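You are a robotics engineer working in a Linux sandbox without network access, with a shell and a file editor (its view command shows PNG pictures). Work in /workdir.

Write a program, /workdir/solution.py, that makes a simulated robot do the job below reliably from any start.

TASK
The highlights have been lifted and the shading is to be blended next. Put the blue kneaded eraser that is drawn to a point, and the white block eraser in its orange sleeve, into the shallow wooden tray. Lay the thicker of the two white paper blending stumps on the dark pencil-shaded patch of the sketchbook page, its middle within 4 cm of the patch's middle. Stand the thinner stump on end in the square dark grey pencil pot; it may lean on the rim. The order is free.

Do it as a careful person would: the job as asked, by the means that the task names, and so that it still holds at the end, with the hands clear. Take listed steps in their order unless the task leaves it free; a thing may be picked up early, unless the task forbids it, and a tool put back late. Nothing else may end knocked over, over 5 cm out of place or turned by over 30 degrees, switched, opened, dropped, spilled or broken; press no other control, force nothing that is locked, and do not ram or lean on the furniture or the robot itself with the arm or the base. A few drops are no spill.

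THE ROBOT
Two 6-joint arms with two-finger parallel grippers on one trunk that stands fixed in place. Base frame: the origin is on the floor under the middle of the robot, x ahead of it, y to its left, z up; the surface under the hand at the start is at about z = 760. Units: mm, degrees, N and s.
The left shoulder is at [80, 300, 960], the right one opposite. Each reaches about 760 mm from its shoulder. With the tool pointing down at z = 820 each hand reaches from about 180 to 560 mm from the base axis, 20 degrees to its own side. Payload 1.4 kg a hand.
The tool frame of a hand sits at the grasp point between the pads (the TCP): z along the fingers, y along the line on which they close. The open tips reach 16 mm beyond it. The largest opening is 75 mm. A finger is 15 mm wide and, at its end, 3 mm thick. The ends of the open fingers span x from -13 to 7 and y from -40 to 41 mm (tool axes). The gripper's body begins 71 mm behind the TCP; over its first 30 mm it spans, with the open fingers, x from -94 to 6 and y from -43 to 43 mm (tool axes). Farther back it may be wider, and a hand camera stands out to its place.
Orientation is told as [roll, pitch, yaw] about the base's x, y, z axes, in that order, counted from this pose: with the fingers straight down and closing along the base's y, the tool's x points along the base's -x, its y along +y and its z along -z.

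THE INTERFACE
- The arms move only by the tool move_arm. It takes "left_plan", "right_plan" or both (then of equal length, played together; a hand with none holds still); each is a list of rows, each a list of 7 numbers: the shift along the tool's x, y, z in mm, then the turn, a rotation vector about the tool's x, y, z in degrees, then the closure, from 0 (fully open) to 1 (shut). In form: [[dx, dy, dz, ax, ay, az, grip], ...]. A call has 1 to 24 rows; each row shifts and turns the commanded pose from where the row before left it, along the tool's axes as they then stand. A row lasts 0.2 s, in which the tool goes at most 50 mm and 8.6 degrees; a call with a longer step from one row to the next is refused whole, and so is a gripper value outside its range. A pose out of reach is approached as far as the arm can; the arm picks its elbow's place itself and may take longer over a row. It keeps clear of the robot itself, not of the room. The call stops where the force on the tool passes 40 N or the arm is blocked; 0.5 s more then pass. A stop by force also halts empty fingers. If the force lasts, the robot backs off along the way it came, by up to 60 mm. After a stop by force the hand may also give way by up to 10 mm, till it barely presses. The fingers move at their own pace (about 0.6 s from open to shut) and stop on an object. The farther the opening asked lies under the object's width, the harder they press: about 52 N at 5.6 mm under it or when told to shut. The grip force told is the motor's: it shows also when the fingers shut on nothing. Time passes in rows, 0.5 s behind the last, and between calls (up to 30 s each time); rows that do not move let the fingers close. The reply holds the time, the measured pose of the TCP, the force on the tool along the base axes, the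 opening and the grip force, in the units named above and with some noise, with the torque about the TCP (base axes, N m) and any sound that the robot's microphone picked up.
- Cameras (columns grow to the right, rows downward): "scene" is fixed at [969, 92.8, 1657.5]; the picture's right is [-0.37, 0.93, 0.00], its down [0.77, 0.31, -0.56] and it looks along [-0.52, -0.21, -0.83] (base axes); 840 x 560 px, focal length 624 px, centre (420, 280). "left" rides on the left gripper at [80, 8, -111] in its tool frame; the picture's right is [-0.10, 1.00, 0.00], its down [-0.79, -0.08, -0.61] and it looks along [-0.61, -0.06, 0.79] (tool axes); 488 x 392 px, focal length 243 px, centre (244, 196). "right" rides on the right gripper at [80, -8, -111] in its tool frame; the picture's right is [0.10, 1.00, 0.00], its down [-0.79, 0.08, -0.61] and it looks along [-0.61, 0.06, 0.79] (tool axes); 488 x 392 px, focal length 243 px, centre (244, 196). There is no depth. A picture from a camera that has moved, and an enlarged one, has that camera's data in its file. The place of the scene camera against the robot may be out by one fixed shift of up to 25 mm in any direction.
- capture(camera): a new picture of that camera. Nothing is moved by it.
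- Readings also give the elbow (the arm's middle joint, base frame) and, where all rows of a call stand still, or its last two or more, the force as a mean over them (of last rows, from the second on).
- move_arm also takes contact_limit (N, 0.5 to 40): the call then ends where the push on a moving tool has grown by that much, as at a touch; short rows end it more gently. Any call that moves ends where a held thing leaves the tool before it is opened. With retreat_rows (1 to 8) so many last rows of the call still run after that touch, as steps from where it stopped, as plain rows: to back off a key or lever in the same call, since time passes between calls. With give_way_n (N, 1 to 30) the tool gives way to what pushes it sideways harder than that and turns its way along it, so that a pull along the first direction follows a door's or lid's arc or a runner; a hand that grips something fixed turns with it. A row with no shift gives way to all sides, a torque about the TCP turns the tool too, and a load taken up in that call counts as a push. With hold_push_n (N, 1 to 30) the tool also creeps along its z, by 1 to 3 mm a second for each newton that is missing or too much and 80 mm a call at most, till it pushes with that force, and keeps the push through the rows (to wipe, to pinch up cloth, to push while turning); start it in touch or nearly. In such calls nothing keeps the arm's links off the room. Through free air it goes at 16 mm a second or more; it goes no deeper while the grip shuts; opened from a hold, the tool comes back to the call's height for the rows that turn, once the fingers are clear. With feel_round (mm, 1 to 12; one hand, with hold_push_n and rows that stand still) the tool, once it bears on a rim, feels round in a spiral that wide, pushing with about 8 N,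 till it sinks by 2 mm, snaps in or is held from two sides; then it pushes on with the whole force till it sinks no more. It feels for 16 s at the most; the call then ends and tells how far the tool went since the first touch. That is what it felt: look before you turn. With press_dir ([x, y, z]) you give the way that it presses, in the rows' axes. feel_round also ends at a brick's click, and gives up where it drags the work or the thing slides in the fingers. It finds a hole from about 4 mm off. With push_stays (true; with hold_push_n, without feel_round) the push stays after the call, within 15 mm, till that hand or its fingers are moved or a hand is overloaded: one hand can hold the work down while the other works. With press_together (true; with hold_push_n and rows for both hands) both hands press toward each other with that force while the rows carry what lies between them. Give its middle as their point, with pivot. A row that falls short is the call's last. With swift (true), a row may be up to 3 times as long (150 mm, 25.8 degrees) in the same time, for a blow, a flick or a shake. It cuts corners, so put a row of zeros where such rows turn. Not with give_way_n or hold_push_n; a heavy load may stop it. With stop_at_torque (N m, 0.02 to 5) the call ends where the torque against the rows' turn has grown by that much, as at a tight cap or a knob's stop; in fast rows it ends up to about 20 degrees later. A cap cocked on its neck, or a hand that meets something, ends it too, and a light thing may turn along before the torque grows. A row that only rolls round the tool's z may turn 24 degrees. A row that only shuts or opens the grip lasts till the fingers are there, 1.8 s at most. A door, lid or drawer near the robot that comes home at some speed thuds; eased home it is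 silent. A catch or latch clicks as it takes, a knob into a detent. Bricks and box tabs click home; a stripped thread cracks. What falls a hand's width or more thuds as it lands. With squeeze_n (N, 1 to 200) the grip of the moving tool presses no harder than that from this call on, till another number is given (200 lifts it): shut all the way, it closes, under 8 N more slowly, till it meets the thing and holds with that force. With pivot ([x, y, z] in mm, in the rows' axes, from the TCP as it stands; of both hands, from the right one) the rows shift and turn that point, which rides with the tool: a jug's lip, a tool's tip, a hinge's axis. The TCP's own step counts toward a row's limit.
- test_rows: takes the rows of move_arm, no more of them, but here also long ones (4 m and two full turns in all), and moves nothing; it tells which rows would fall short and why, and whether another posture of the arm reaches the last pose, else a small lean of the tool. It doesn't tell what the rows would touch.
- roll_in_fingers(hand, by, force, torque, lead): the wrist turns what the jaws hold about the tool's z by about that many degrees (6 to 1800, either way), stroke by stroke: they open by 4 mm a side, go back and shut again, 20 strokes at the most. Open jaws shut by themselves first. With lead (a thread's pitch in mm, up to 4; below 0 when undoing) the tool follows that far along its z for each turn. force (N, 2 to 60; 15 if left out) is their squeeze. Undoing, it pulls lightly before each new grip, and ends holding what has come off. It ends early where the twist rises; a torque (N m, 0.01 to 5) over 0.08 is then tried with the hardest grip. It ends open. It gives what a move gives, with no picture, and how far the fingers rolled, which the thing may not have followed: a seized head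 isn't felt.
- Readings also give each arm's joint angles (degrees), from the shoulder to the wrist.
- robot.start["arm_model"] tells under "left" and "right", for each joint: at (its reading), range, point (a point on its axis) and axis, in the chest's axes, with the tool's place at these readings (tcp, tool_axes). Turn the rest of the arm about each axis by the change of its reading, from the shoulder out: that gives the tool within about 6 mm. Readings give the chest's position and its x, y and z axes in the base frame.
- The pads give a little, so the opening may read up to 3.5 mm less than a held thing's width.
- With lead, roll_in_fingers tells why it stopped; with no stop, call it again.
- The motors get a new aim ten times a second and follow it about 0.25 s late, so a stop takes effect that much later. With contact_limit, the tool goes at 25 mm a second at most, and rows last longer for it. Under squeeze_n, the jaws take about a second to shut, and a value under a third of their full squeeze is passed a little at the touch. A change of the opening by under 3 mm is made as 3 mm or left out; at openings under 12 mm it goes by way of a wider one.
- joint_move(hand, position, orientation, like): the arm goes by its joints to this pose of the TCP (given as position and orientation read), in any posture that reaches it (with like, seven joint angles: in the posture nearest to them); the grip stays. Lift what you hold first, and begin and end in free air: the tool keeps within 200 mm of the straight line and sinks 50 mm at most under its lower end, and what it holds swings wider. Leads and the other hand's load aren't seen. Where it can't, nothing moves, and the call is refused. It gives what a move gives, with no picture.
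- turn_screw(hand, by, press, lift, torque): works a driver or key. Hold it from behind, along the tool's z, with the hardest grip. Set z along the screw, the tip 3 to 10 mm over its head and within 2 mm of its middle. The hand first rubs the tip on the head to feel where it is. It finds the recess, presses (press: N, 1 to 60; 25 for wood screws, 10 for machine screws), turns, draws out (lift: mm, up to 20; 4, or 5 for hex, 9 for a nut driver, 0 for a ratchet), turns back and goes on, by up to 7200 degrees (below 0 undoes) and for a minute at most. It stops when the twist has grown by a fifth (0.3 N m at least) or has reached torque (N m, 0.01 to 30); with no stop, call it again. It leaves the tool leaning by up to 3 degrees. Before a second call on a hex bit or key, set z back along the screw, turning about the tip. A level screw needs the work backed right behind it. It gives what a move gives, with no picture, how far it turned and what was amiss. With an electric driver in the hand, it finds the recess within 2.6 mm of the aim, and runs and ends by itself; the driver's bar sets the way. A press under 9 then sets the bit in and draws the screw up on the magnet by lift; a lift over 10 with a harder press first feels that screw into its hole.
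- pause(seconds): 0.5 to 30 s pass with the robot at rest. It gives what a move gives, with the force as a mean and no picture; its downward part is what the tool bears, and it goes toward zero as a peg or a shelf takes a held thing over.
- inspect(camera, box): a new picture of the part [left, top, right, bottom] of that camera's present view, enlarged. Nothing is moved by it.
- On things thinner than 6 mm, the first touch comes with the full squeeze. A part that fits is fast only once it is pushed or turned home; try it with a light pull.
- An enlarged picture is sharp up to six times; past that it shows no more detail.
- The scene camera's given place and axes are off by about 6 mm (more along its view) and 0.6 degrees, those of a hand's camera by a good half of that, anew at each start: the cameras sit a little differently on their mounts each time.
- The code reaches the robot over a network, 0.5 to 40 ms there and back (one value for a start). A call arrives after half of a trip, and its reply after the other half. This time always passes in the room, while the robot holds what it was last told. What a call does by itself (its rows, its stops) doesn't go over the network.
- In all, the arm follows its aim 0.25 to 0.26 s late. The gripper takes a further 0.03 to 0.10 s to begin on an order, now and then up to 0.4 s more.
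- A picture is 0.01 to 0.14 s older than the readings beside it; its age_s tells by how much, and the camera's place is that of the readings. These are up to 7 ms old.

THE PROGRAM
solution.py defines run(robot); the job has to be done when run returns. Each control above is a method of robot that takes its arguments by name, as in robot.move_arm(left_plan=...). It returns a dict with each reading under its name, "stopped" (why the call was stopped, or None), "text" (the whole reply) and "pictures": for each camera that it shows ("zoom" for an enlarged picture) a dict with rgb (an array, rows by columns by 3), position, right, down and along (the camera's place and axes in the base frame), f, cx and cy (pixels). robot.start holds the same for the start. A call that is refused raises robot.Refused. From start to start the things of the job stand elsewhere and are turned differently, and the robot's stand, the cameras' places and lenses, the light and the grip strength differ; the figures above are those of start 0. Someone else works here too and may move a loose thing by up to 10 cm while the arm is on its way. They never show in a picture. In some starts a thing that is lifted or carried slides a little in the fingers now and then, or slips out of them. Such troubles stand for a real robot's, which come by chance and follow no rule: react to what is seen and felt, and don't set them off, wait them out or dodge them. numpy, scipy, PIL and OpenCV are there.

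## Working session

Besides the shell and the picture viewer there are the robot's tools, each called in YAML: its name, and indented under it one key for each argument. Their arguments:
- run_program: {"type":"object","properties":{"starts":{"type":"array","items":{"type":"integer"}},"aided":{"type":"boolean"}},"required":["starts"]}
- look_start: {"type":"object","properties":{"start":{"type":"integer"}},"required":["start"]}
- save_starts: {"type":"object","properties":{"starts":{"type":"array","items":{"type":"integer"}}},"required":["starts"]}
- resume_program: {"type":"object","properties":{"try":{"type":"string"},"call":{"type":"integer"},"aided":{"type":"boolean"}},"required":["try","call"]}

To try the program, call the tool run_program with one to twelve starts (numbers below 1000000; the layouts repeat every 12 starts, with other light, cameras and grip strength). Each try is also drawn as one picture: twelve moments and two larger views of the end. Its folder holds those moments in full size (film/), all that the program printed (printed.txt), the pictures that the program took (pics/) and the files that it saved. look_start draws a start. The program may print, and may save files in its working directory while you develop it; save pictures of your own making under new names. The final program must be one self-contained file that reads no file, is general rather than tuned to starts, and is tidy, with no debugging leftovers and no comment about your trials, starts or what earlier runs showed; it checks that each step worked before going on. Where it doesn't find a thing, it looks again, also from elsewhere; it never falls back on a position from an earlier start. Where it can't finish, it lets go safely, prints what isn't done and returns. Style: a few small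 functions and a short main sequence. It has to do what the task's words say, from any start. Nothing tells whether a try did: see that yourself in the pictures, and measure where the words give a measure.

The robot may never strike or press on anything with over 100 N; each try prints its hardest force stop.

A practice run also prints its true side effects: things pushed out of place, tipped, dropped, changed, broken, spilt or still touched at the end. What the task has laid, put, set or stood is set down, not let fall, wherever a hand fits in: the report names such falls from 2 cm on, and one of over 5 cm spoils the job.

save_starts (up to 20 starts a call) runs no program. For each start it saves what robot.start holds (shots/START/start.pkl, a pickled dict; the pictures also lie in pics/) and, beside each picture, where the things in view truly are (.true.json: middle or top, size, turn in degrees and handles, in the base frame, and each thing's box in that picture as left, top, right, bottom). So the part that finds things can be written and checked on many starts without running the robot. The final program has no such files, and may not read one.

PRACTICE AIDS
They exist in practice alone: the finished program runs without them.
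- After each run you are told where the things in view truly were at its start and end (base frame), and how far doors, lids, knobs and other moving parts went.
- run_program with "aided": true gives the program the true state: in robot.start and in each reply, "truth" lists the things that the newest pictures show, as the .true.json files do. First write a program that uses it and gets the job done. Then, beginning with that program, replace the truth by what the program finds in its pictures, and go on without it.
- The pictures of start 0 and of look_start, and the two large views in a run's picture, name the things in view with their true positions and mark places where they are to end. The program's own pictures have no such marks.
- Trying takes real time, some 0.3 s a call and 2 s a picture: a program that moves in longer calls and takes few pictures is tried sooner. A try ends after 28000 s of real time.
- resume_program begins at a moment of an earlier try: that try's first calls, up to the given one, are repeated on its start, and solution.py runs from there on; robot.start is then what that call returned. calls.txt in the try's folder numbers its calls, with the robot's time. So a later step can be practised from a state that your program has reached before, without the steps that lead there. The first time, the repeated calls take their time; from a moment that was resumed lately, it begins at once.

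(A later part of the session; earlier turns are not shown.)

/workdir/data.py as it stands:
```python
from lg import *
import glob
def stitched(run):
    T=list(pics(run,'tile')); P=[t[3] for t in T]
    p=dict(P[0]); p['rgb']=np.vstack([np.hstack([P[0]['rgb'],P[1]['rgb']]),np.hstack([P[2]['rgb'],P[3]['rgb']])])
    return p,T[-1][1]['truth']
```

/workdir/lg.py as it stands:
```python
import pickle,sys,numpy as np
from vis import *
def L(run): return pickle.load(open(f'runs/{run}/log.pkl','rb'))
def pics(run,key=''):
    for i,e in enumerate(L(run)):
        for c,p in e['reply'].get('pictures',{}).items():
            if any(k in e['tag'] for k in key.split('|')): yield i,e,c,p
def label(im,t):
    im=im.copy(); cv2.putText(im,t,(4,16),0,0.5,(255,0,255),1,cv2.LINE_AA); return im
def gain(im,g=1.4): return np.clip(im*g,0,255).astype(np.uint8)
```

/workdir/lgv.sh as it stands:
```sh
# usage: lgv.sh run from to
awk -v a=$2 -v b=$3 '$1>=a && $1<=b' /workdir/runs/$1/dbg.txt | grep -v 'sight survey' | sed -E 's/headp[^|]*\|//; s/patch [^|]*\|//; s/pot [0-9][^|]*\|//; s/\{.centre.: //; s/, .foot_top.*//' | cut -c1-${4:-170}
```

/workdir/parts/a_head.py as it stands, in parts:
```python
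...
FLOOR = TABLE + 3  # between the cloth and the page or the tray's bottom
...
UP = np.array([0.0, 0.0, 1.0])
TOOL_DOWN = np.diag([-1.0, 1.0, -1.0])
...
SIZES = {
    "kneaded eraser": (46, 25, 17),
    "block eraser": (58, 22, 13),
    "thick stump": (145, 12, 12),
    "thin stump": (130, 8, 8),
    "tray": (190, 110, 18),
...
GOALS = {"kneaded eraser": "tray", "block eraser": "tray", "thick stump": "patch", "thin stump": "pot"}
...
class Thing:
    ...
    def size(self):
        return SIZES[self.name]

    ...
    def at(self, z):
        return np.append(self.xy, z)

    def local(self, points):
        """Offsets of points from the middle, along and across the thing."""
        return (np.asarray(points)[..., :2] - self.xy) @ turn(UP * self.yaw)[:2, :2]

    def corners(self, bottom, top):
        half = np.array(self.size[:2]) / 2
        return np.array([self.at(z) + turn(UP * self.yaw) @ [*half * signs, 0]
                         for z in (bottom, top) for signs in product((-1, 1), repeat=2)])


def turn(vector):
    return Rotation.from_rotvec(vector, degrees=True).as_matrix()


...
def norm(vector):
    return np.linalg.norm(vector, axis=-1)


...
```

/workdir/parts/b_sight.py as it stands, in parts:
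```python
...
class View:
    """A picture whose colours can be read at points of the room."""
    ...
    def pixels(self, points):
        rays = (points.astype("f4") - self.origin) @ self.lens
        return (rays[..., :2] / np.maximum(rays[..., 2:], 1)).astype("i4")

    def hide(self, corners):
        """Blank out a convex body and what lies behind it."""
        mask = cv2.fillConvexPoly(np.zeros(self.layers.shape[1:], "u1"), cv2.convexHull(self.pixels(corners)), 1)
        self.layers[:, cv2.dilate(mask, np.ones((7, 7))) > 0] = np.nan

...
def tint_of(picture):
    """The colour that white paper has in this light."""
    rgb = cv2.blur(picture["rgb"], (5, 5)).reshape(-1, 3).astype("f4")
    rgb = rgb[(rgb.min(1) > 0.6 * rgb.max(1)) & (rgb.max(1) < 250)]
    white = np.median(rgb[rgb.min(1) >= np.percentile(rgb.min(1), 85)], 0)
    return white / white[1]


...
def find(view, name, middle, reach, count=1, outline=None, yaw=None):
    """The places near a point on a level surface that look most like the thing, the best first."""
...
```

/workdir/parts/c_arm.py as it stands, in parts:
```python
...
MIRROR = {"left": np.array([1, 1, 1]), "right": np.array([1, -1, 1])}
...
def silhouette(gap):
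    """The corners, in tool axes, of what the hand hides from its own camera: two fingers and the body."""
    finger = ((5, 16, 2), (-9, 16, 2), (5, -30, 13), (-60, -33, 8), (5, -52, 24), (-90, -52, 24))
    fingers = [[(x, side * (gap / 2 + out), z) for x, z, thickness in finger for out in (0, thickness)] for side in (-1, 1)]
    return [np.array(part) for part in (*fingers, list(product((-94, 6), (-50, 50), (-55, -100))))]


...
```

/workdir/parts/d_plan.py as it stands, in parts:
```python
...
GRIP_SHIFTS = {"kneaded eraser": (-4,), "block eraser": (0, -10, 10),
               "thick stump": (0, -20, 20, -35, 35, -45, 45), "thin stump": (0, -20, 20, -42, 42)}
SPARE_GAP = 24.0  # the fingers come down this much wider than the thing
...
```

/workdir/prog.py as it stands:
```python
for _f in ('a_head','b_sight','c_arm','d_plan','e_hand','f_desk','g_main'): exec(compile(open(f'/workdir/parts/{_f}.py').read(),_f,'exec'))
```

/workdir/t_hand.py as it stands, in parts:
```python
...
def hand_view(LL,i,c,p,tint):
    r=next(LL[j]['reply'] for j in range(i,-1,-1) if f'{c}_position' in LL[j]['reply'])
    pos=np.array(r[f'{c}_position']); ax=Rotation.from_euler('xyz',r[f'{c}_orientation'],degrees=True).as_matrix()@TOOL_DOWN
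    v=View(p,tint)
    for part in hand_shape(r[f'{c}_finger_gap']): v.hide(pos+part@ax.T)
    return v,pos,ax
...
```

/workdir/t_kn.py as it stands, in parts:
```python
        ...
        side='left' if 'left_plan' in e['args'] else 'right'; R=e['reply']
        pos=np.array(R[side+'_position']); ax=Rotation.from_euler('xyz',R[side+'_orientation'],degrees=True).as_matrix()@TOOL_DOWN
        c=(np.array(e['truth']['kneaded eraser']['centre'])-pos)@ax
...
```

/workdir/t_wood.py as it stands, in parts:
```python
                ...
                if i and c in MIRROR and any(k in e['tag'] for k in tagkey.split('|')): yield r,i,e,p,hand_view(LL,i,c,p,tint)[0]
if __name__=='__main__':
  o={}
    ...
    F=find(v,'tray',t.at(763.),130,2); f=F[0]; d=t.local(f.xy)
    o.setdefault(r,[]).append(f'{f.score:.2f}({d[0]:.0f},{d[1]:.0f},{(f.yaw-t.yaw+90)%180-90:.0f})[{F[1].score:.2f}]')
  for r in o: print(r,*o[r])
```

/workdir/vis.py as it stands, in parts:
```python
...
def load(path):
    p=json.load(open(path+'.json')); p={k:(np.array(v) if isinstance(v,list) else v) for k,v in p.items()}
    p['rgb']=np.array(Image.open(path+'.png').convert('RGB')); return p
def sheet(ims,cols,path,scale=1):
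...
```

View /workdir/v/a.png

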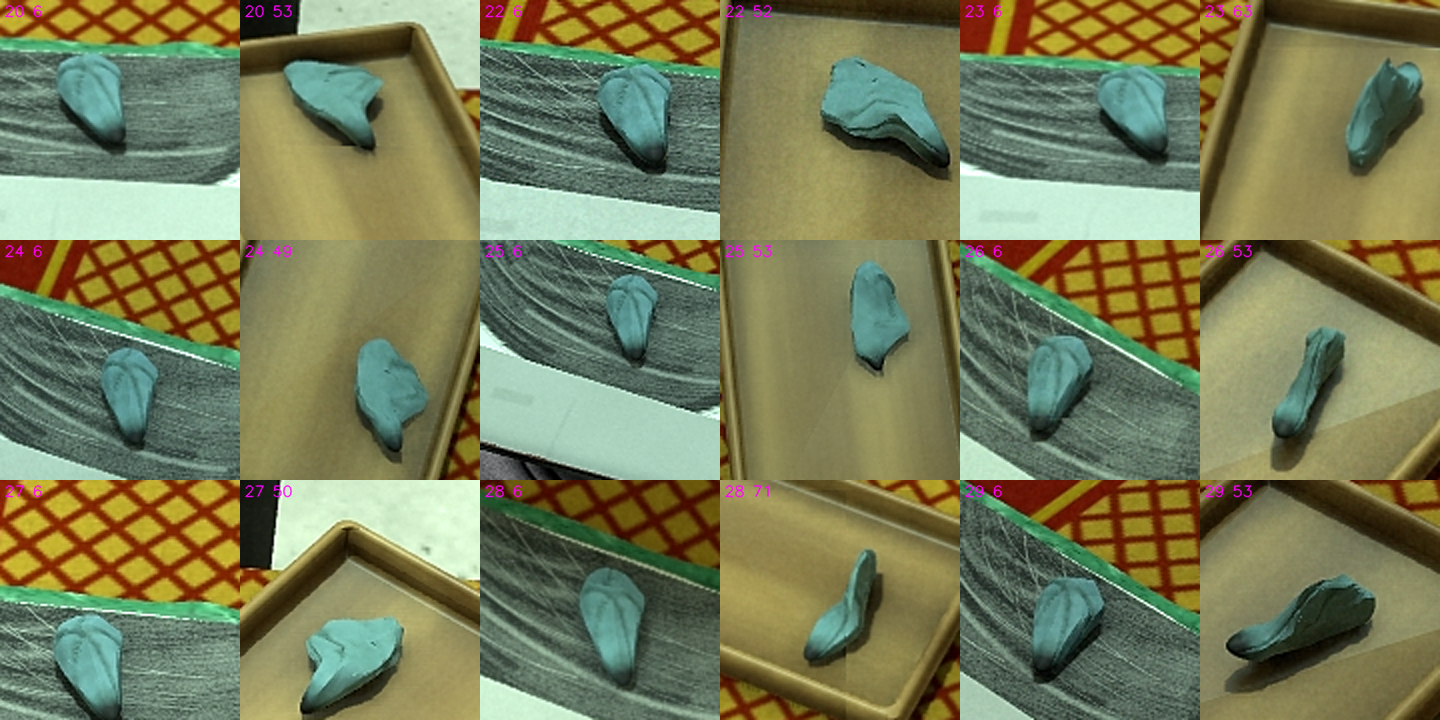

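```bash
cd /workdir; grep -n "squeeze" runs/011_start22/calls.txt | head -2 | cut -c1-300; sed -n 22,28p runs/011_start22/calls.txt | cut -c1-160; bash lgv.sh 011_start22 0 52; cat mk_exp.sh
```

```text
22 35.9 s move_arm
23 36.6 s move_arm
24 37.4 s move_arm
25 38.1 s move_arm
26 42.3 s move_arm
27 44.1 s move_arm
28 46.1 s move_arm
6 survey [0. 0.] [] tray 1.00 (-1,13,-1)|knead 1.00 (-2,11,0)|block 1.00 (11,-8,-3)|thick 0.81 (13,-7,-0)|thin  1.00 (12,8,-1)
6 plan kneaded eraser left -4 0 0 0 
9  sight check knead 0.87 (4,10,0)
13  sight pick knead 0.96 (7,8,0)
16  sight pick knead 0.99 (7,8,0)
25  touch [-1.  0.  1.] 49.0
28  gap 9.8
30  sight check tray 0.77 (-6,13,-5)
43  touch [1. 1. 0.] 7.3
52 survey [1. 1.] ['knead'] tray 1.00 (0,15,-2)|knead 0.86 (7,14,0)|block 1.00 (11,-10,-3)|thick 0.80 (11,-8,-0)|thin  1.00 (13,7,-1)
52 plan block eraser left 0 0 0 0 
(cat parts/{a_head,c_arm,d_plan,e_hand,x_aided,x_fake}.py $1; echo "$2") > solution.py
```

```bash
cd /workdir && cp solution.py solution_dev_011.py && cat > solution.py <<'E'
import numpy as np
from PIL import Image
def run(robot):
    def mv(dz,n,g,**k):
        r=robot.move_arm(left_plan=[[0,0,dz/n,0,0,0,g]]*n,**k)
        T=[t for t in r.get('truth',[]) if 'pointed' in t['name']]
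        return f"g{r['left_finger_gap']:.1f}/f{r['left_grip_force']:.1f}/t{r['clock']:.0f}"+(f"/z{T[0]['centre'][2]:.0f}" if T else '')
    for sq in (1,1.5,2,3):
        o=[mv(0,3,1-32/75,squeeze_n=sq)]
        o+=[mv(0,4,1) for _ in range(4)]
        o+=['UP',mv(-50,5,1),mv(0,24,1),mv(0,24,1),mv(0,24,1),'DOWN',mv(50,8,1),mv(0,4,1-49/75)]
        print(sq,*o)
        Image.fromarray(robot.capture(camera='left')['pictures']['left']['rgb']).save(f'sq{sq}.png')
E
```

```text
(no output)
```

resume_program:
  try: "011_start22"
  call: 25
  aided: true

```text
start 22: the program ran to its end; ended at 157 s after 48 calls; force stops 0; side effects: none; picture: runs/012_start22/film.png
truly, at the start (base frame, mm): pointed kneaded eraser middle [384.0, -95.0, 772.0]; wooden tool tray middle [436.0, 92.0, 769.0], turned 1.0 degrees; white block eraser middle [392.0, 249.0, 766.0], turned 127.0 degrees; thick blending stump middle [460.0, -220.0, 771.0], turned -180.0 degrees; sketchbook middle [499.0, -214.0, 763.0], turned 179.0 degrees; thin blending stump middle [471.0, 248.0, 764.0], turned 66.0 degrees; pencil pot middle [683.0, 173.0, 809.0], turned -69.0 degrees; pencil shaving middle [315.0, -373.0, 761.0], turned -180.0 degrees; phone volume key middle [477.0, -138.0, 771.0], slid to -0.0 (shut 0.0, open 1.0); thin paper sheet middle [555.0, -210.0, 765.0], its own corners [[709.0, -4.0, 764.0], [432.0, 15.0, 765.0], [401.0, -422.0, 765.0], [680.0, -414.0, 765.0]], 100% lying open; mobile phone middle [516.0, -99.0, 771.0], turned 179.0 degrees; plain wooden pencil middle [724.0, -339.0, 763.0], turned 85.0 degrees; yellow pencil middle [680.0, -498.0, 764.0], turned -108.0 degrees; dark green pencil middle [701.0, -485.0, 764.0], turned -102.0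 degrees; sketchbook cover middle [482.0, -644.0, 763.0], turned to 0.0 degrees (shut 180.0, open 0.0); round kneaded eraser middle [779.0, -296.0, 769.0]
truly, at the end (base frame, mm): pointed kneaded eraser middle [386.0, -91.0, 774.0]; wooden tool tray middle [436.0, 92.0, 769.0], turned 1.0 degrees; white block eraser middle [392.0, 249.0, 766.0], turned 127.0 degrees; thick blending stump middle [460.0, -220.0, 771.0], turned -180.0 degrees; sketchbook middle [499.0, -214.0, 763.0], turned 179.0 degrees; thin blending stump middle [471.0, 248.0, 764.0], turned 66.0 degrees; pencil pot middle [683.0, 173.0, 809.0], turned -69.0 degrees; phone volume key middle [477.0, -138.0, 771.0], slid to -0.0 (shut 0.0, open 1.0); mobile phone middle [516.0, -99.0, 771.0], turned 179.0 degrees; thin paper sheet middle [555.0, -210.0, 765.0], its own corners [[709.0, -4.0, 764.0], [432.0, 15.0, 765.0], [401.0, -422.0, 765.0], [680.0, -414.0, 765.0]], 100% lying open; sketchbook cover middle [482.0, -644.0, 763.0], turned to 0.0 degrees (shut 180.0, open 0.0); plain ear cup middle [799.0, -30.0, 801.0], turned to 0.0 degrees (shut 0.0, open 95.0); plain wooden pencil middle [724.0, -339.0, 763.0], turned 85.0 degrees; keyed ear cup middle [821.0, -122.0, 800.0], turned to 0.0 degrees (shut 0.0, open 95.0); round kneaded eraser middle [779.0, -296.0, 769.0]
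truly, parts that move: phone volume key slides from 0 (shut) to 1 (open) mm: -0 at the start, -0 to -0 on the way, -0 at the end; sketchbook cover turns from 180 (shut) to 0 (open) degrees: 0 at the start, 0 to 0 on the way, 0 at the end; plain ear cup turns from 0 (shut) to 95 (open) degrees: 0 at the start, 0 to 0 on the way, 0 at the end; keyed ear cup turns from 0 (shut) to 95 (open) degrees: 0 at the start, 0 to 0 on the way, 0 at the end
1 g31.1/f0.1/t40/z772 g19.2/f3.9/t42/z772 g18.5/f1.9/t44/z773 g18.5/f1.0/t45/z773 g18.5/f1.5/t46/z773 UP g18.5/f1.6/t48/z806 g18.5/f1.7/t53/z807 g18.5/f1.8/t58/z807 g18.5/f1.0/t64/z808 DOWN g18.5/f1.6/t66/z774 g49.3/f0.0/t67/z773
1.5 g30.4/f0.0/t70/z773 g17.8/f1.7/t72/z773 g17.8/f1.6/t73/z773 g17.8/f1.4/t74/z773 g17.8/f1.9/t76/z773 UP g17.8/f1.6/t77/z806 g17.8/f1.3/t83/z807 g17.8/f1.5/t88/z807 g17.8/f1.3/t93/z808 DOWN g17.8/f1.6/t95/z775 g48.6/f0.1/t97/z773
2 g32.5/f0.0/t99/z773 g17.8/f1.6/t101/z773 g15.0/f5.6/t103/z773 g14.7/f3.5/t105/z773 g14.7/f2.9/t106/z773 UP g14.3/f2.2/t107/z806 g14.3/f2.6/t113/z807 g14.3/f2.4/t118/z807 g14.3/f2.0/t123/z808 DOWN g14.3/f2.0/t126/z777 g49.3/f0.0/t127/z774
3 g30.4/f0.0/t129/z774 g12.6/f5.6/t132/z774 g12.6/f4.2/t133/z774 g12.2/f4.6/t134/z774 g12.2/f4.0/t136/z774 UP g12.2/f3.1/t137/z808 g12.2/f3.4/t142/z809 g12.2/f2.6/t148/z809 g12.2/f2.8/t153/z810 DOWN g12.2/f2.5/t155/z777 g49.3/f0.0/t157/z774
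```

```bash
cd /workdir && python - <<'E'
from data import *
LL=L('011_start22'); ims=[list(LL[16]['reply']['pictures'].values())[0]['rgb']]
ims+=[cv2.imread(f'runs/012_start22/sq{s}.png')[...,::-1] for s in (1,1.5,2,3)]
sheet([label(cv2.resize(gain(im[90:230,160:310],1.6),None,fx=2,fy=2,interpolation=cv2.INTER_CUBIC),t) for im,t in zip(ims,'before 1N 1.5N 2N 3N'.split())],5,'v/a.png')
E
```

```text
(no output)
```

View /workdir/v/a.png

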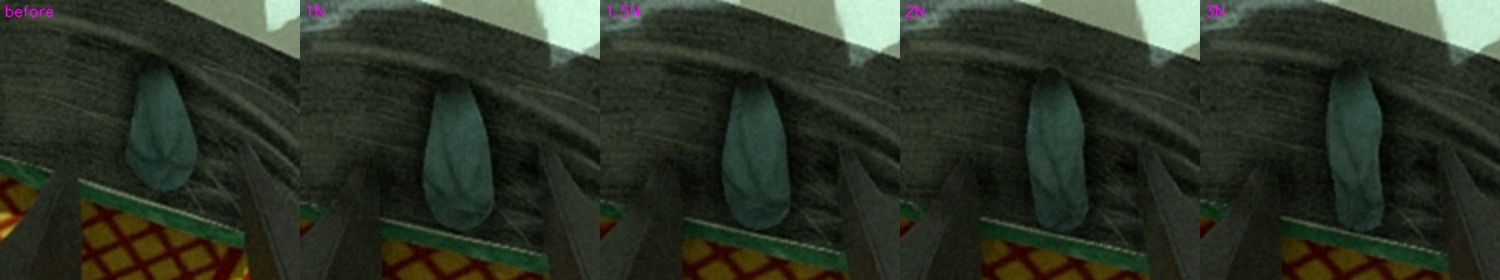

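```bash
cd /workdir; cat > t_rel.py <<'E'
from data import *
from prog import *
for r in sys.argv[1:]:
    LL=L(r)
    for k in [i for i,e in enumerate(LL) if 'stand/let_go' in e['tag'] and 'stand/let_go' not in LL[i-1]['tag']]:
        o=[]
        for i in (k-1,k,k+1,k+2,k+4):
            e=LL[i]; T=e['truth']['thin stump']; P=e['truth']['pot']; pot=Thing('pot',np.array(P['centre'][:2]),P['yaw'])
            o.append(f"{pot.local(np.array(T['centre'])).round().astype(int)}y{(T['yaw']-P['yaw']+90)%180-90:.0f}z{T['foot_top_z'][0]:.0f}-{T['foot_top_z'][1]:.0f}")
        e=LL[k-1]; side='left' if 'left_plan' in e['args'] else 'right'; R=e['reply']
        ax=Rotation.from_euler('xyz',R[side+'_orientation'],degrees=True).as_matrix()@TOOL_DOWN
        P0=LL[6]['truth']['pot']
        print(r[-2:],'toolz',(ax[:,2]@turn(UP*P['yaw'])).round(1),*[a for j,a in enumerate(o) if j==0 or a!=o[j-1]],'potmoved',np.subtract(P['centre'],P0['centre'])[:2])
E
python t_rel.py 010_start20 011_start2{2,3,4,5,6,7,8,9}; bash lgv.sh 011_start23 60 200 160; bash lgv.sh 011_start27 0 400 160 | grep -B3 -A6 SETB
```

```text
20 toolz [ 0.1  1.  -0.1] [ 0 17]y-87z763-893 [-1 23]y-87z763-890 potmoved [0. 0.]
22 toolz [ 0.1  1.  -0.1] [-2 20]y-70z764-893 [-4 24]y-68z763-891 [-6 24]y-60z765-892 [-19  22]y-39z762-885 potmoved [0. 1.]
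23 toolz [ 1.  -0.  -0.1] [22  9]y9z764-893 [25  9]y9z763-892 potmoved [0. 0.]
24 toolz [ 0.9 -0.4 -0.1] [ -4 -10]y44z764-893 [ -6 -10]y43z763-892 [ -8 -13]y41z763-891 [-20  -8]y14z762-887 potmoved [0. 0.]
25 toolz [-0.1 -1.  -0.2] [  0 -19]y-73z763-893 [  4 -24]y-67z763-891 [  8 -24]y-57z763-890 [ 20 -22]y-35z762-885 potmoved [0. 0.]
26 toolz [-0.7  0.4 -0.6] [-7 -5]y35z764-894 [-23 -12]y25z763-890 [-23 -22]y47z762-886 potmoved [0. 0.]
27 toolz [ 0.8  0.6 -0.3] [17 12]y61z763-894 [26 22]y54z762-889 potmoved [0. 0.]
28 toolz [ 0.8  0.5 -0.1] [10 12]y51z765-895 [0 0]y45z761-850 potmoved [0. 0.]
29 toolz [ 0.2 -1.  -0.1] [ -5 -15]y73z763-893 [-21 -21]y43z762-885 potmoved [0. 0.]
63 survey [ -1. -37.] [] tray 1.00 (-1,16,-1)|block 1.00 (15,-1,-3)|thick 0.81 (15,22,0)|thin  1.00 (12,-10,-0)
75 plan kneaded eraser left -4 0 10 0 
80  sight check None
80  sight check None
80 SETBACK the kneaded eraser is not where it was
86 survey [ -1. -37.] [] tray 1.00 (-1,16,-1)|block 1.00 (15,-1,-3)|thick 0.81 (15,22,0)|thin  1.00 (12,-10,-0)
100 plan kneaded eraser left -4 0 -10 0 
105  sight check None
105  sight check None
105 SETBACK the kneaded eraser is not where it was
111 survey [ -1. -37.] [] tray 0.99 (-1,16,-1)|block 1.00 (15,-1,-3)|thick 0.82 (15,22,0)|thin  1.00 (13,-10,-0)
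111 plan block eraser left 0 180 0 0 
114  sight check None
114  sight check None
114 SETBACK the block eraser is not where it was
120 survey [ -1. -37.] [] tray 0.99 (-1,16,-1)|block 0.70 (295,172,9)|thick 0.81 (15,22,0)|thin  1.00 (12,-10,-0)
120 plan block eraser right 0 180 10 0 
123  sight check block 0.61 (269,199,-6)
123 plan block eraser right -10 180 10 0 
125  sight check block 0.69 (267,199,-12)
129  sight pick block 0.58 (269,202,-32)
132  sight pick None
138  touch [ 2.  1. 14.] 46.0
146  touch [3. 2. 0.] 46.0
148 SETBACK the fingers did not close on the block eraser
157 survey [ -1. -36.] [] tray 0.99 (-1,14,-1)|block 0.70 (293,174,8)|thick 0.81 (15,20,0)|thin  1.00 (11,-9,-0)
157 plan block eraser right 0 180 0 0 
160  sight check block 0.62 (269,199,-6)
160 plan block eraser right 0 180 20 0 
162  sight check block 0.70 (271,166,5)
166  sight pick None
169  sight pick None
174  touch [ 2.  1. 15.] 45.3
183  touch [2. 1. 0.] 45.3
185 SETBACK the fingers did not close on the block eraser
194 survey [ -1. -33.] [] tray 1.00 (0,12,-1)|block 0.70 (290,172,9)|thick 0.80 (15,17,0)|thin  1.00 (9,-8,-0)
194 plan thick stump right 0 180 0 0 
196  sight check thick 0.54 (3,-1,-3)
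200  sight pick None
96 plan thick stump right 0 180 0 0 
98  sight check None
98  sight check None
98 SETBACK the thick stump is not where it was
103 survey [-40.   4.] ['block', 'knead'] tray 1.00 (-4,-4,-0)|knead 1.00 (-6,-6,0)|block 1.00 (-10,-5,-2)|thick 0.56 (14,3,0)|thin  1.00 (-1,-9,-0)
103 plan thick stump right 0 180 0 0 
105  sight check thick 0.46 (6,-3,0)
109  sight pick thick 0.69 (2,-2,-0)
112  sight pick None
121  touch [-0.  0.  3.] 36.1
```

```bash
cd /workdir && cat > solution.py <<'E'
def run(robot):
    def mv(dz,n,g,**k):
        r=robot.move_arm(left_plan=[[0,0,dz/n,0,0,0,g]]*n,**k)
        T=[t for t in r.get('truth',[]) if 'thin blend' in t['name']]
        print(r['left_position'],r['left_force'],r['left_finger_gap'],r['left_grip_force'],T and (T[0]['centre'],T[0]['foot_top_z']))
    mv(0,3,1); mv(0,4,1,squeeze_n=1); mv(0,4,1); mv(0,4,1-14.6/75); mv(0,4,1-27/75)
E
python - <<'E'
from data import *
LL=L('011_start28')
for i in range(203,212): print(i,LL[i]['tag'][-45:],LL[i]['reply']['left_position'],LL[i]['reply']['left_force'],LL[i]['truth']['thin stump']['foot_top_z'])
E
```

```text
203 stand/touch_down/reach/follow/play:thin stump [450.3, 168.9, 887.9] [0.0, 0.3, 1.6] [771.0, 901.0]
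204 stand/touch_down/reach/follow/play:thin stump [449.8, 168.4, 883.9] [-4.1, 1.6, 3.0] [767.0, 897.0]
205 stand/touch_down/reach/follow/play:thin stump [450.1, 168.4, 880.1] [-1.9, 0.2, 1.2] [763.0, 893.0]
206 stand/touch_down/reach/follow/play:thin stump [451.7, 167.8, 879.5] [-0.8, 0.3, 3.0] [763.0, 893.0]
207 stand/touch_down/reach/follow/play:thin stump [451.6, 168.3, 879.2] [-1.9, -0.3, 5.1] [763.0, 893.0]
208 nsfer/stand/touch_down/follow/play:thin stump [451.4, 167.4, 879.8] [1.4, 0.8, -0.1] [763.0, 893.0]
209 nsfer/stand/rise/reach/follow/play:thin stump [451.8, 167.6, 882.3] [2.7, -0.8, -3.5] [765.0, 895.0]
210 transfer/stand/let_go/set_gap/play:thin stump [451.7, 167.7, 882.0] [-0.2, 0.3, 0.1] [761.0, 850.0]
211 transfer/stand/let_go/set_gap/play:thin stump [451.7, 167.8, 882.0] [-0.2, -0.3, -0.3] [761.0, 850.0]
```

resume_program:
  try: "011_start28"
  call: 208
  aided: true

```text
start 28: the program ran to its end; ended at 336 s after 5 calls; force stops 0; side effects: none; picture: runs/013_start28/film.png
truly, at the start (base frame, mm): pointed kneaded eraser middle [613.0, 102.0, 773.0]; wooden tool tray middle [462.0, -117.0, 769.0], turned 82.0 degrees; white block eraser middle [330.0, -84.0, 766.0], turned -16.0 degrees; thick blending stump middle [685.0, -25.0, 771.0], turned 178.0 degrees; sketchbook middle [724.0, -20.0, 763.0], turned 177.0 degrees; thin blending stump middle [223.0, -17.0, 764.0], turned 106.0 degrees; pencil pot middle [439.0, 175.0, 809.0], turned -91.0 degrees; plain ear cup middle [580.0, 299.0, 801.0], turned to 0.0 degrees (shut 0.0, open 95.0); folding headphones middle [618.0, 312.0, 784.0], turned -90.0 degrees; white eraser chip middle [616.0, 252.0, 762.0], turned -90.0 degrees; keyed ear cup middle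 [672.0, 321.0, 800.0], turned to 0.0 degrees (shut 0.0, open 95.0); sketchbook cover middle [693.0, -450.0, 755.0], turned to -2.0 degrees (shut 180.0, open 0.0); mobile phone middle [745.0, 94.0, 771.0], turned 177.0 degrees; eraser case lid middle [697.0, 580.0, 787.0], turned to -0.0 degrees (shut 0.0, open 120.0); eraser case middle [700.0, 580.0, 773.0], turned -90.0 degrees
truly, at the end (base frame, mm): pointed kneaded eraser middle [494.0, -59.0, 771.0]; wooden tool tray middle [462.0, -117.0, 769.0], turned 82.0 degrees; white block eraser middle [478.0, -71.0, 776.0], turned -68.0 degrees; thick blending stump middle [685.0, -25.0, 771.0], turned 178.0 degrees; sketchbook middle [724.0, -20.0, 763.0], turned 177.0 degrees; pencil pot middle [439.0, 175.0, 809.0], turned -91.0 degrees; plain ear cup middle [580.0, 299.0, 801.0], turned to 0.0 degrees (shut 0.0, open 95.0); white eraser chip middle [616.0, 252.0, 762.0], turned -90.0 degrees; folding headphones middle [618.0, 312.0, 784.0], turned -90.0 degrees; keyed ear cup middle [672.0, 321.0, 800.0], turned to 0.0 degrees (shut 0.0, open 95.0); mobile phone middle [745.0, 94.0, 771.0], turned 177.0 degrees; thin paper sheet middle [780.0, -18.0, 765.0], its own corners [[940.0, 182.0, 764.0], [664.0, 211.0, 765.0], [619.0, -225.0, 765.0], [898.0, -226.0, 765.0]], 100% lying open
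truly, parts that move: plain ear cup turns from 0 (shut) to 95 (open) degrees: 0 at the start, 0 to 0 on the way, 0 at the end; keyed ear cup turns from 0 (shut) to 95 (open) degrees: 0 at the start, 0 to 0 on the way, 0 at the end; sketchbook cover turns from 180 (shut) to 0 (open) degrees: -2 at the start, -2 to -2 on the way, -2 at the end; eraser case lid turns from 0 (shut) to 120 (open) degrees: -0 at the start, -0 to -0 on the way, -0 at the end
[451.2, 167.2, 879.8] [1.1, 0.8, 1.3] 6.6 35.6 ([451.0, 165.0, 828.0], [763.0, 893.0])
[451.2, 167.2, 879.8] [0.6, 0.5, 1.6] 6.6 34.9 ([451.0, 165.0, 828.0], [763.0, 893.0])
[451.2, 167.2, 879.8] [1.9, 0.0, 1.3] 6.6 35.3 ([451.0, 165.0, 828.0], [763.0, 893.0])
[451.4, 167.7, 879.5] [-0.7, 0.7, 1.8] 14.7 0.1 ([439.0, 175.0, 806.0], [761.0, 851.0])
[451.5, 168.1, 878.3] [1.9, -0.2, -0.5] 26.7 0.0 ([439.0, 175.0, 806.0], [761.0, 851.0])
```

```bash
cd /workdir && for r in 010_start20 011_start2{2,3,4,5,6,7,8,9}; do echo $r $(grep -A1 ' foot' runs/$r/dbg.txt | grep -E 'foot|touch' | sed -E 's/\{.*//; s/^[0-9]+ +//; s/ +/ /g' | cut -c1-40); done
cat > solution.py <<'E'
import numpy as np
from scipy.spatial.transform import Rotation as R
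def run(robot):
    S=[robot.start]
    def mv(d,n,g,spin=(0,0,0),**k):
        ax=R.from_euler('xyz',S[0]['left_orientation'],degrees=True).as_matrix()@np.diag([-1,1,-1])
        r=S[0]=robot.move_arm(left_plan=[[*map(float,np.array(d)@ax/n),*map(float,np.array(spin)@ax/n),g]]*n,**k)
        T=[t for t in r.get('truth',[]) if 'thin blend' in t['name'] or 'pencil pot' in t['name']]
        print(r['left_position'],r['left_finger_gap'],[(t['centre'],t.get('foot_top_z'),t.get('tilt')) for t in T])
    w=np.array([np.cos(np.radians(-46)),np.sin(np.radians(-46)),0])
    mv([0,0,10],3,1); mv(w*22,4,1,np.cross([0,0,1],w)*4); mv([0,0,-12],4,1); mv([0,0,0],4,1-14.6/75); mv([0,0,0],4,1-27/75)
E
```

```text
010_start20 foot [-16. -4. 11.] [725. 69. 919.] foot [ 2. -3. -2.] [721. 70. 880.] touch [1. 1. 6.] 6.7
011_start22 foot [-23. 4. 24.] [682. 187. 916.] foot [ 1. -3. -1.] [677. 187. 878.] touch [1. 1. 4.] 6.6
011_start23 foot [ 5. -8. -7.] [710. 99. 917.] foot [-9. 3. 9.] [708. 101. 879.] touch [ 1. 0. 19.] 6.9
011_start24 foot [ 3. 9. -1.] [718. 6. 917.] foot [-4. -3. 1.] [718. 6. 882.] touch [ 1. -2. 8.] 6.5
011_start25 foot [-19. 2. 11.] [587. 64. 916.] foot [-0. -1. 0.] [585. 64. 877.] touch [ 2. -1. 1.] 6.7
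011_start26 foot [-2. 13. -5.] [559. 30. 919.] foot [ 2. 2. -2.] [559. 29. 877.] touch [0. 1. 4.] 6.7
011_start27 foot [-17. -3. 11.] [627. 70. 915.] foot [ 2. -1. -1.] [625. 68. 877.] touch [ 0. -2. -7.] 6.7
011_start28 foot [ 2. 9. -2.] [453. 182. 919.] foot [-0. 3. 0.] [448. 181. 878.] touch [ 1. -1. 9.] 6.6
011_start29 foot [ 14. 9. -13.] [637. 119. 916.] foot [ 1. 3. -2.] [634. 116. 876.] touch [ 1. -0. 8.] 6.6
```

resume_program:
  try: "011_start28"
  call: 208
  aided: true

```text
start 28: the program ran to its end; ended at 336 s after 5 calls; force stops 0; side effects: none; picture: runs/014_start28/film.png
truly, at the start (base frame, mm): pointed kneaded eraser middle [613.0, 102.0, 773.0]; wooden tool tray middle [462.0, -117.0, 769.0], turned 82.0 degrees; white block eraser middle [330.0, -84.0, 766.0], turned -16.0 degrees; thick blending stump middle [685.0, -25.0, 771.0], turned 178.0 degrees; sketchbook middle [724.0, -20.0, 763.0], turned 177.0 degrees; thin blending stump middle [223.0, -17.0, 764.0], turned 106.0 degrees; pencil pot middle [439.0, 175.0, 809.0], turned -91.0 degrees; plain ear cup middle [580.0, 299.0, 801.0], turned to 0.0 degrees (shut 0.0, open 95.0); folding headphones middle [618.0, 312.0, 784.0], turned -90.0 degrees; white eraser chip middle [616.0, 252.0, 762.0], turned -90.0 degrees; keyed ear cup middle [672.0, 321.0, 800.0], turned to 0.0 degrees (shut 0.0, open 95.0); sketchbook cover middle [693.0, -450.0, 755.0], turned to -2.0 degrees (shut 180.0, open 0.0); mobile phone middle [745.0, 94.0, 771.0], turned 177.0 degrees; eraser case lid middle [697.0, 580.0, 787.0], turned to -0.0 degrees (shut 0.0, open 120.0); eraser case middle [700.0, 580.0, 773.0], turned -90.0 degrees
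truly, at the end (base frame, mm): pointed kneaded eraser middle [494.0, -59.0, 771.0]; wooden tool tray middle [462.0, -117.0, 769.0], turned 82.0 degrees; white block eraser middle [478.0, -71.0, 776.0], turned -68.0 degrees; thick blending stump middle [685.0, -25.0, 771.0], turned 178.0 degrees; sketchbook middle [724.0, -20.0, 763.0], turned 177.0 degrees; thin blending stump middle [463.0, 150.0, 826.0], turned 136.0 degrees; pencil pot middle [439.0, 175.0, 809.0], turned -91.0 degrees; plain ear cup middle [580.0, 299.0, 801.0], turned to 0.0 degrees (shut 0.0, open 95.0); white eraser chip middle [616.0, 252.0, 762.0], turned -90.0 degrees; folding headphones middle [618.0, 312.0, 784.0], turned -90.0 degrees; phone power key middle [705.0, 85.0, 771.0], slid to -0.0 (shut 0.0, open 1.0); keyed ear cup middle [672.0, 321.0, 800.0], turned to 0.0 degrees (shut 0.0, open 95.0); phone volume key middle [704.0, 57.0, 771.0], slid to -0.0 (shut 0.0, open 1.0); mobile phone middle [745.0, 94.0, 771.0], turned 177.0 degrees; thin paper sheet middle [780.0, -18.0, 765.0], its own corners [[940.0, 182.0, 764.0], [664.0, 211.0, 765.0], [619.0, -225.0, 765.0], [898.0, -226.0, 765.0]], 100% lying open
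truly, parts that move: plain ear cup turns from 0 (shut) to 95 (open) degrees: 0 at the start, 0 to 0 on the way, 0 at the end; keyed ear cup turns from 0 (shut) to 95 (open) degrees: 0 at the start, 0 to 0 on the way, 0 at the end; sketchbook cover turns from 180 (shut) to 0 (open) degrees: -2 at the start, -2 to -2 on the way, -2 at the end; eraser case lid turns from 0 (shut) to 120 (open) degrees: -0 at the start, -0 to -0 on the way, -0 at the end; phone power key slides from 0 (shut) to 1 (open) mm: -0 at the start, -0 to -0 on the way, -0 at the end; phone volume key slides from 0 (shut) to 1 (open) mm: -0 at the start, -0 to -0 on the way, -0 at the end
[450.2, 167.9, 884.7] 6.6 [([449.0, 165.0, 833.0], [768.0, 898.0], 81), ([439.0, 175.0, 809.0], [760.0, 858.0], 0)]
[462.3, 153.6, 880.9] 6.6 [([458.0, 154.0, 829.0], [764.0, 893.0], 78), ([439.0, 175.0, 809.0], [760.0, 858.0], 0)]
[464.4, 152.8, 878.6] 6.6 [([461.0, 154.0, 827.0], [763.0, 892.0], 77), ([439.0, 175.0, 809.0], [760.0, 858.0], 0)]
[464.7, 153.3, 879.0] 14.7 [([463.0, 150.0, 826.0], [763.0, 889.0], 73), ([439.0, 175.0, 809.0], [760.0, 858.0], 0)]
[464.6, 152.9, 879.0] 26.7 [([463.0, 150.0, 826.0], [763.0, 889.0], 73), ([439.0, 175.0, 809.0], [760.0, 858.0], 0)]
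```

```bash
cd /workdir; python - <<'E'
from data import *
ims=[]
for r,I in (('011_start23',(114,123,196,200)),('011_start27',(98,105,109,112))):
    LL=L(r)
    for i in I: ims.append(label(gain(list(LL[i]['reply']['pictures'].values())[0]['rgb'][:260],1.15),f'{r[-2:]} {i}'))
sheet(ims,4,'v/a.png')
E
```

```text
(no output)
```

View /workdir/v/a.png

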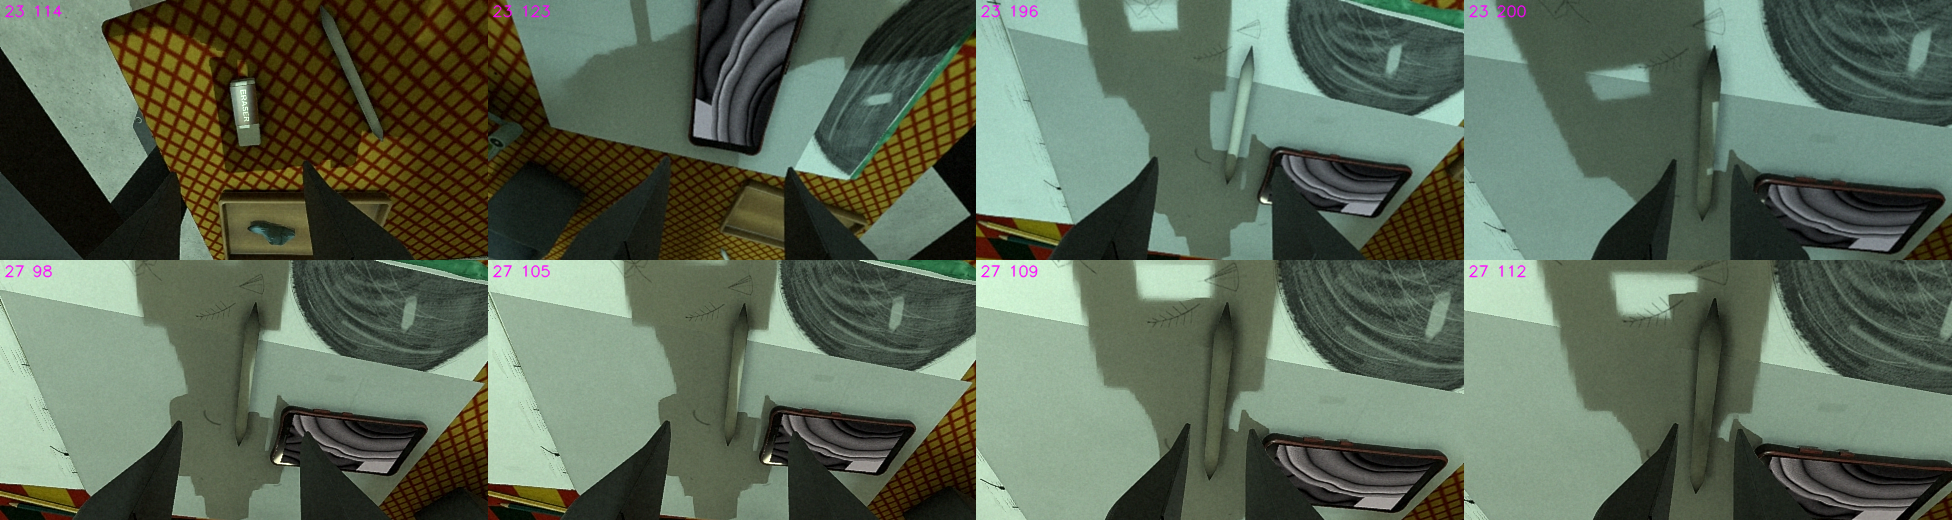

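```bash
cd /workdir && cat > mk_set.py <<'E'
# collects hand views (approach / pick / lay) and parked scene views from all logs into sets/<run>.pkl
from t_hand import *
import os
os.makedirs('sets',exist_ok=True)
for r in sorted(x[5:] for x in glob.glob('runs/0*') if x[5:8]>='005'):
    if os.path.exists(f'sets/{r}.pkl') or not os.path.exists(f'runs/{r}/log.pkl'): continue
    LL=L(r); o=[]
    if 'scene' not in LL[0]['reply'].get('pictures',{}): continue
    tint=tint_of(LL[0]['reply']['pictures']['scene'])
    for i,e in enumerate(LL):
        for c,p in e['reply'].get('pictures',{}).items():
            if i and c in MIRROR and e['truth']:
                _,pos,ax=hand_view(LL,i,c,p,tint); R=next(LL[j]['reply'] for j in range(i,-1,-1) if f'{c}_position' in LL[j]['reply'])
                o.append(dict(run=r,i=i,tag=e['tag'],p=p,tint=tint,pos=pos,ax=ax,gap=R[f'{c}_finger_gap'],truth=e['truth']))
    pickle.dump(o,open(f'sets/{r}.pkl','wb'))
E
python mk_set.py; python - <<'E'
import pickle,glob,collections
C=collections.Counter()
for f in glob.glob('/workdir/sets/*'):
    for e in pickle.load(open(f,'rb')): C[e['tag'].replace('transfer/','').split(':')[0]]+=1
print(C)
E
```

```text
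Counter({'search/view': 112, 'pick/view': 92, 'approach/check/view': 89, 'hover': 37, 'touch': 37, 'lifted': 36, 'lay/check/view': 30, 'above': 27, 'set': 27, 'released': 27, 'near45': 25, 'near24': 25, 'near40': 12, 'near20': 12, 'potset': 8, 'potreleased': 8, 'pot120': 6, 'pot100': 6, 'pot30': 6, 'pot115': 2, 'pot90': 2, 'pot55': 2, 'pot25': 2})
```

```bash
cd /workdir && cat > t_set.py <<'E'
from data import *
from prog import *
def entries(name,keys):
    for f in sorted(glob.glob('sets/*')):
        for e in pickle.load(open(f,'rb')):
            tag,n=e['tag'].split(':')
            if any(k in tag for k in keys.split('|')) and (n==name or GOALS.get(n)==name) and name in e['truth']: yield e
def mkview(e):
    v=View(e['p'],e['tint'])
    for part in silhouette(e['gap']): v.hide(e['pos']+part@e['ax'].T)
    return v
def true_thing(e,name):
    T=e['truth'][name]; return Thing(name,np.array(T['centre'][:2]),T.get('yaw',e['truth'].get('book',{'yaw':0})['yaw']-161))
def evaluate(name,keys='approach|hover|near|pick',reach=130):
    rows=[]
    for e in entries(name,keys):
        t=true_thing(e,name)
        if norm(t.xy-e['pos'][:2])>130 or e['truth'][name]['centre'][2]>785: continue
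        F=find(mkview(e),name,t.at(FLOOR),reach,4)
        good=[f for f in F if (abs(t.local(f.xy))<[50,28]).all() and (name=='kneaded eraser' or abs((f.yaw-t.yaw+90)%180-90)<14)]
        bad=[f for f in F if not (abs(t.local(f.xy))<[70,28]).all()]
        rows.append((good[0].score if good else 0,bad[0].score if bad else 0,e['run'][-2:].strip('t')+'/'+str(e['i']),e))
    return rows
def report(rows):
    print(len(rows),'true low:',*[f'{a:.2f}({c})' for a,b,c,_ in sorted(rows,key=lambda r:r[0])[:10]],'| med',np.median([r[0] for r in rows]).round(2))
    print('   false high:',*[f'{b:.2f}({c})' for a,b,c,_ in sorted(rows,key=lambda r:-r[1])[:7]],'| med',np.median([r[1] for r in rows]).round(2))
if __name__=='__main__':
    for n in sys.argv[1:]:
        name=next(k for k in SIZES if k.startswith(n)); print(name); report(evaluate(name))
E
(time python t_set.py thick block > o1) 2>&1 | grep real & python t_set.py thin knead > o2; wait; cat o1 o2
```

```text
real	1m0.379s
thick stump
61 true low: 0.00(21/99) 0.00(23/203) 0.00(28/135) 0.00(28/153) 0.00(28/333) 0.00(28/351) 0.37(23/200) 0.42(27/98) 0.44(4/90) 0.44(27/105) | med 0.63
   false high: 0.65(4/100) 0.61(4/90) 0.45(2/104) 0.45(7/100) 0.44(29/149) 0.43(3/98) 0.43(0/91) | med 0.39
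block eraser
55 true low: 0.00(23/114) 0.65(27/56) 0.69(3/58) 0.70(25/62) 0.73(27/59) 0.73(25/59) 0.84(1/57) 0.84(3/55) 0.86(7/55) 0.89(22/61) | med 1.0
   false high: 0.51(26/98) 0.44(5/56) 0.43(3/51) 0.40(28/99) 0.40(20/56) 0.39(5/52) 0.38(2/61) | med 0.3
thin stump
72 true low: 0.34(26/198) 0.52(26/201) 0.68(20/149) 0.69(20/152) 0.73(24/139) 0.74(7/189) 0.74(26/194) 0.74(2/150) 0.75(2/147) 0.77(9/149) | med 0.82
   false high: 0.70(26/201) 0.59(24/185) 0.42(28/162) 0.39(27/154) 0.39(3/139) 0.39(4/129) 0.38(27/150) | med 0.34
kneaded eraser
70 true low: 0.04(23/80) 0.05(26/70) 0.05(29/70) 0.07(23/105) 0.22(28/83) 0.36(26/270) 0.60(29/265) 0.79(28/15) 0.79(28/13) 0.80(28/11) | med 1.0
   false high: 0.08(26/270) 0.06(9/5) 0.05(23/16) 0.05(1/9) 0.05(5/10) 0.05(9/12) 0.04(23/9) | med 0.0
```

```bash
cd /workdir && cat > t_show.py <<'E'
from t_set import *
def show(name,ids,count=2,rows=(0,260)):
    ims={}
    for e in entries(name,''):
        key=e['run'][-2:].strip('t')+'/'+str(e['i'])
        if key in ids:
            v=mkview(e); im=gain(e['p']['rgb'],1.2).copy(); t=true_thing(e,name)
            for f,col in zip(find(v,name,t.at(FLOOR),130,count),((0,255,0),(255,0,0),(0,0,255))):
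                P=v.pixels(f.corners(FLOOR+f.size[2]/2,FLOOR+f.size[2]/2)[[0,1,3,2]])
                for q in P: cv2.circle(im,tuple(map(int,q)),2,col,-1)
                cv2.putText(im,f'{f.score:.2f}',tuple(map(int,P.mean(0).clip(10,[440,250])+[14,0])),0,0.45,col,1,cv2.LINE_AA)
            ims[key]=label(im[rows[0]:rows[1]],key)
    sheet([ims[k] for k in ids if k in ims],4,'v/a.png')
if __name__=='__main__': show(next(k for k in SIZES if k.startswith(sys.argv[1])),sys.argv[2:])
E
python t_show.py thick 21/99 23/203 28/135 4/90 4/100 2/104 7/100 29/149
```

```text
(no output)
```

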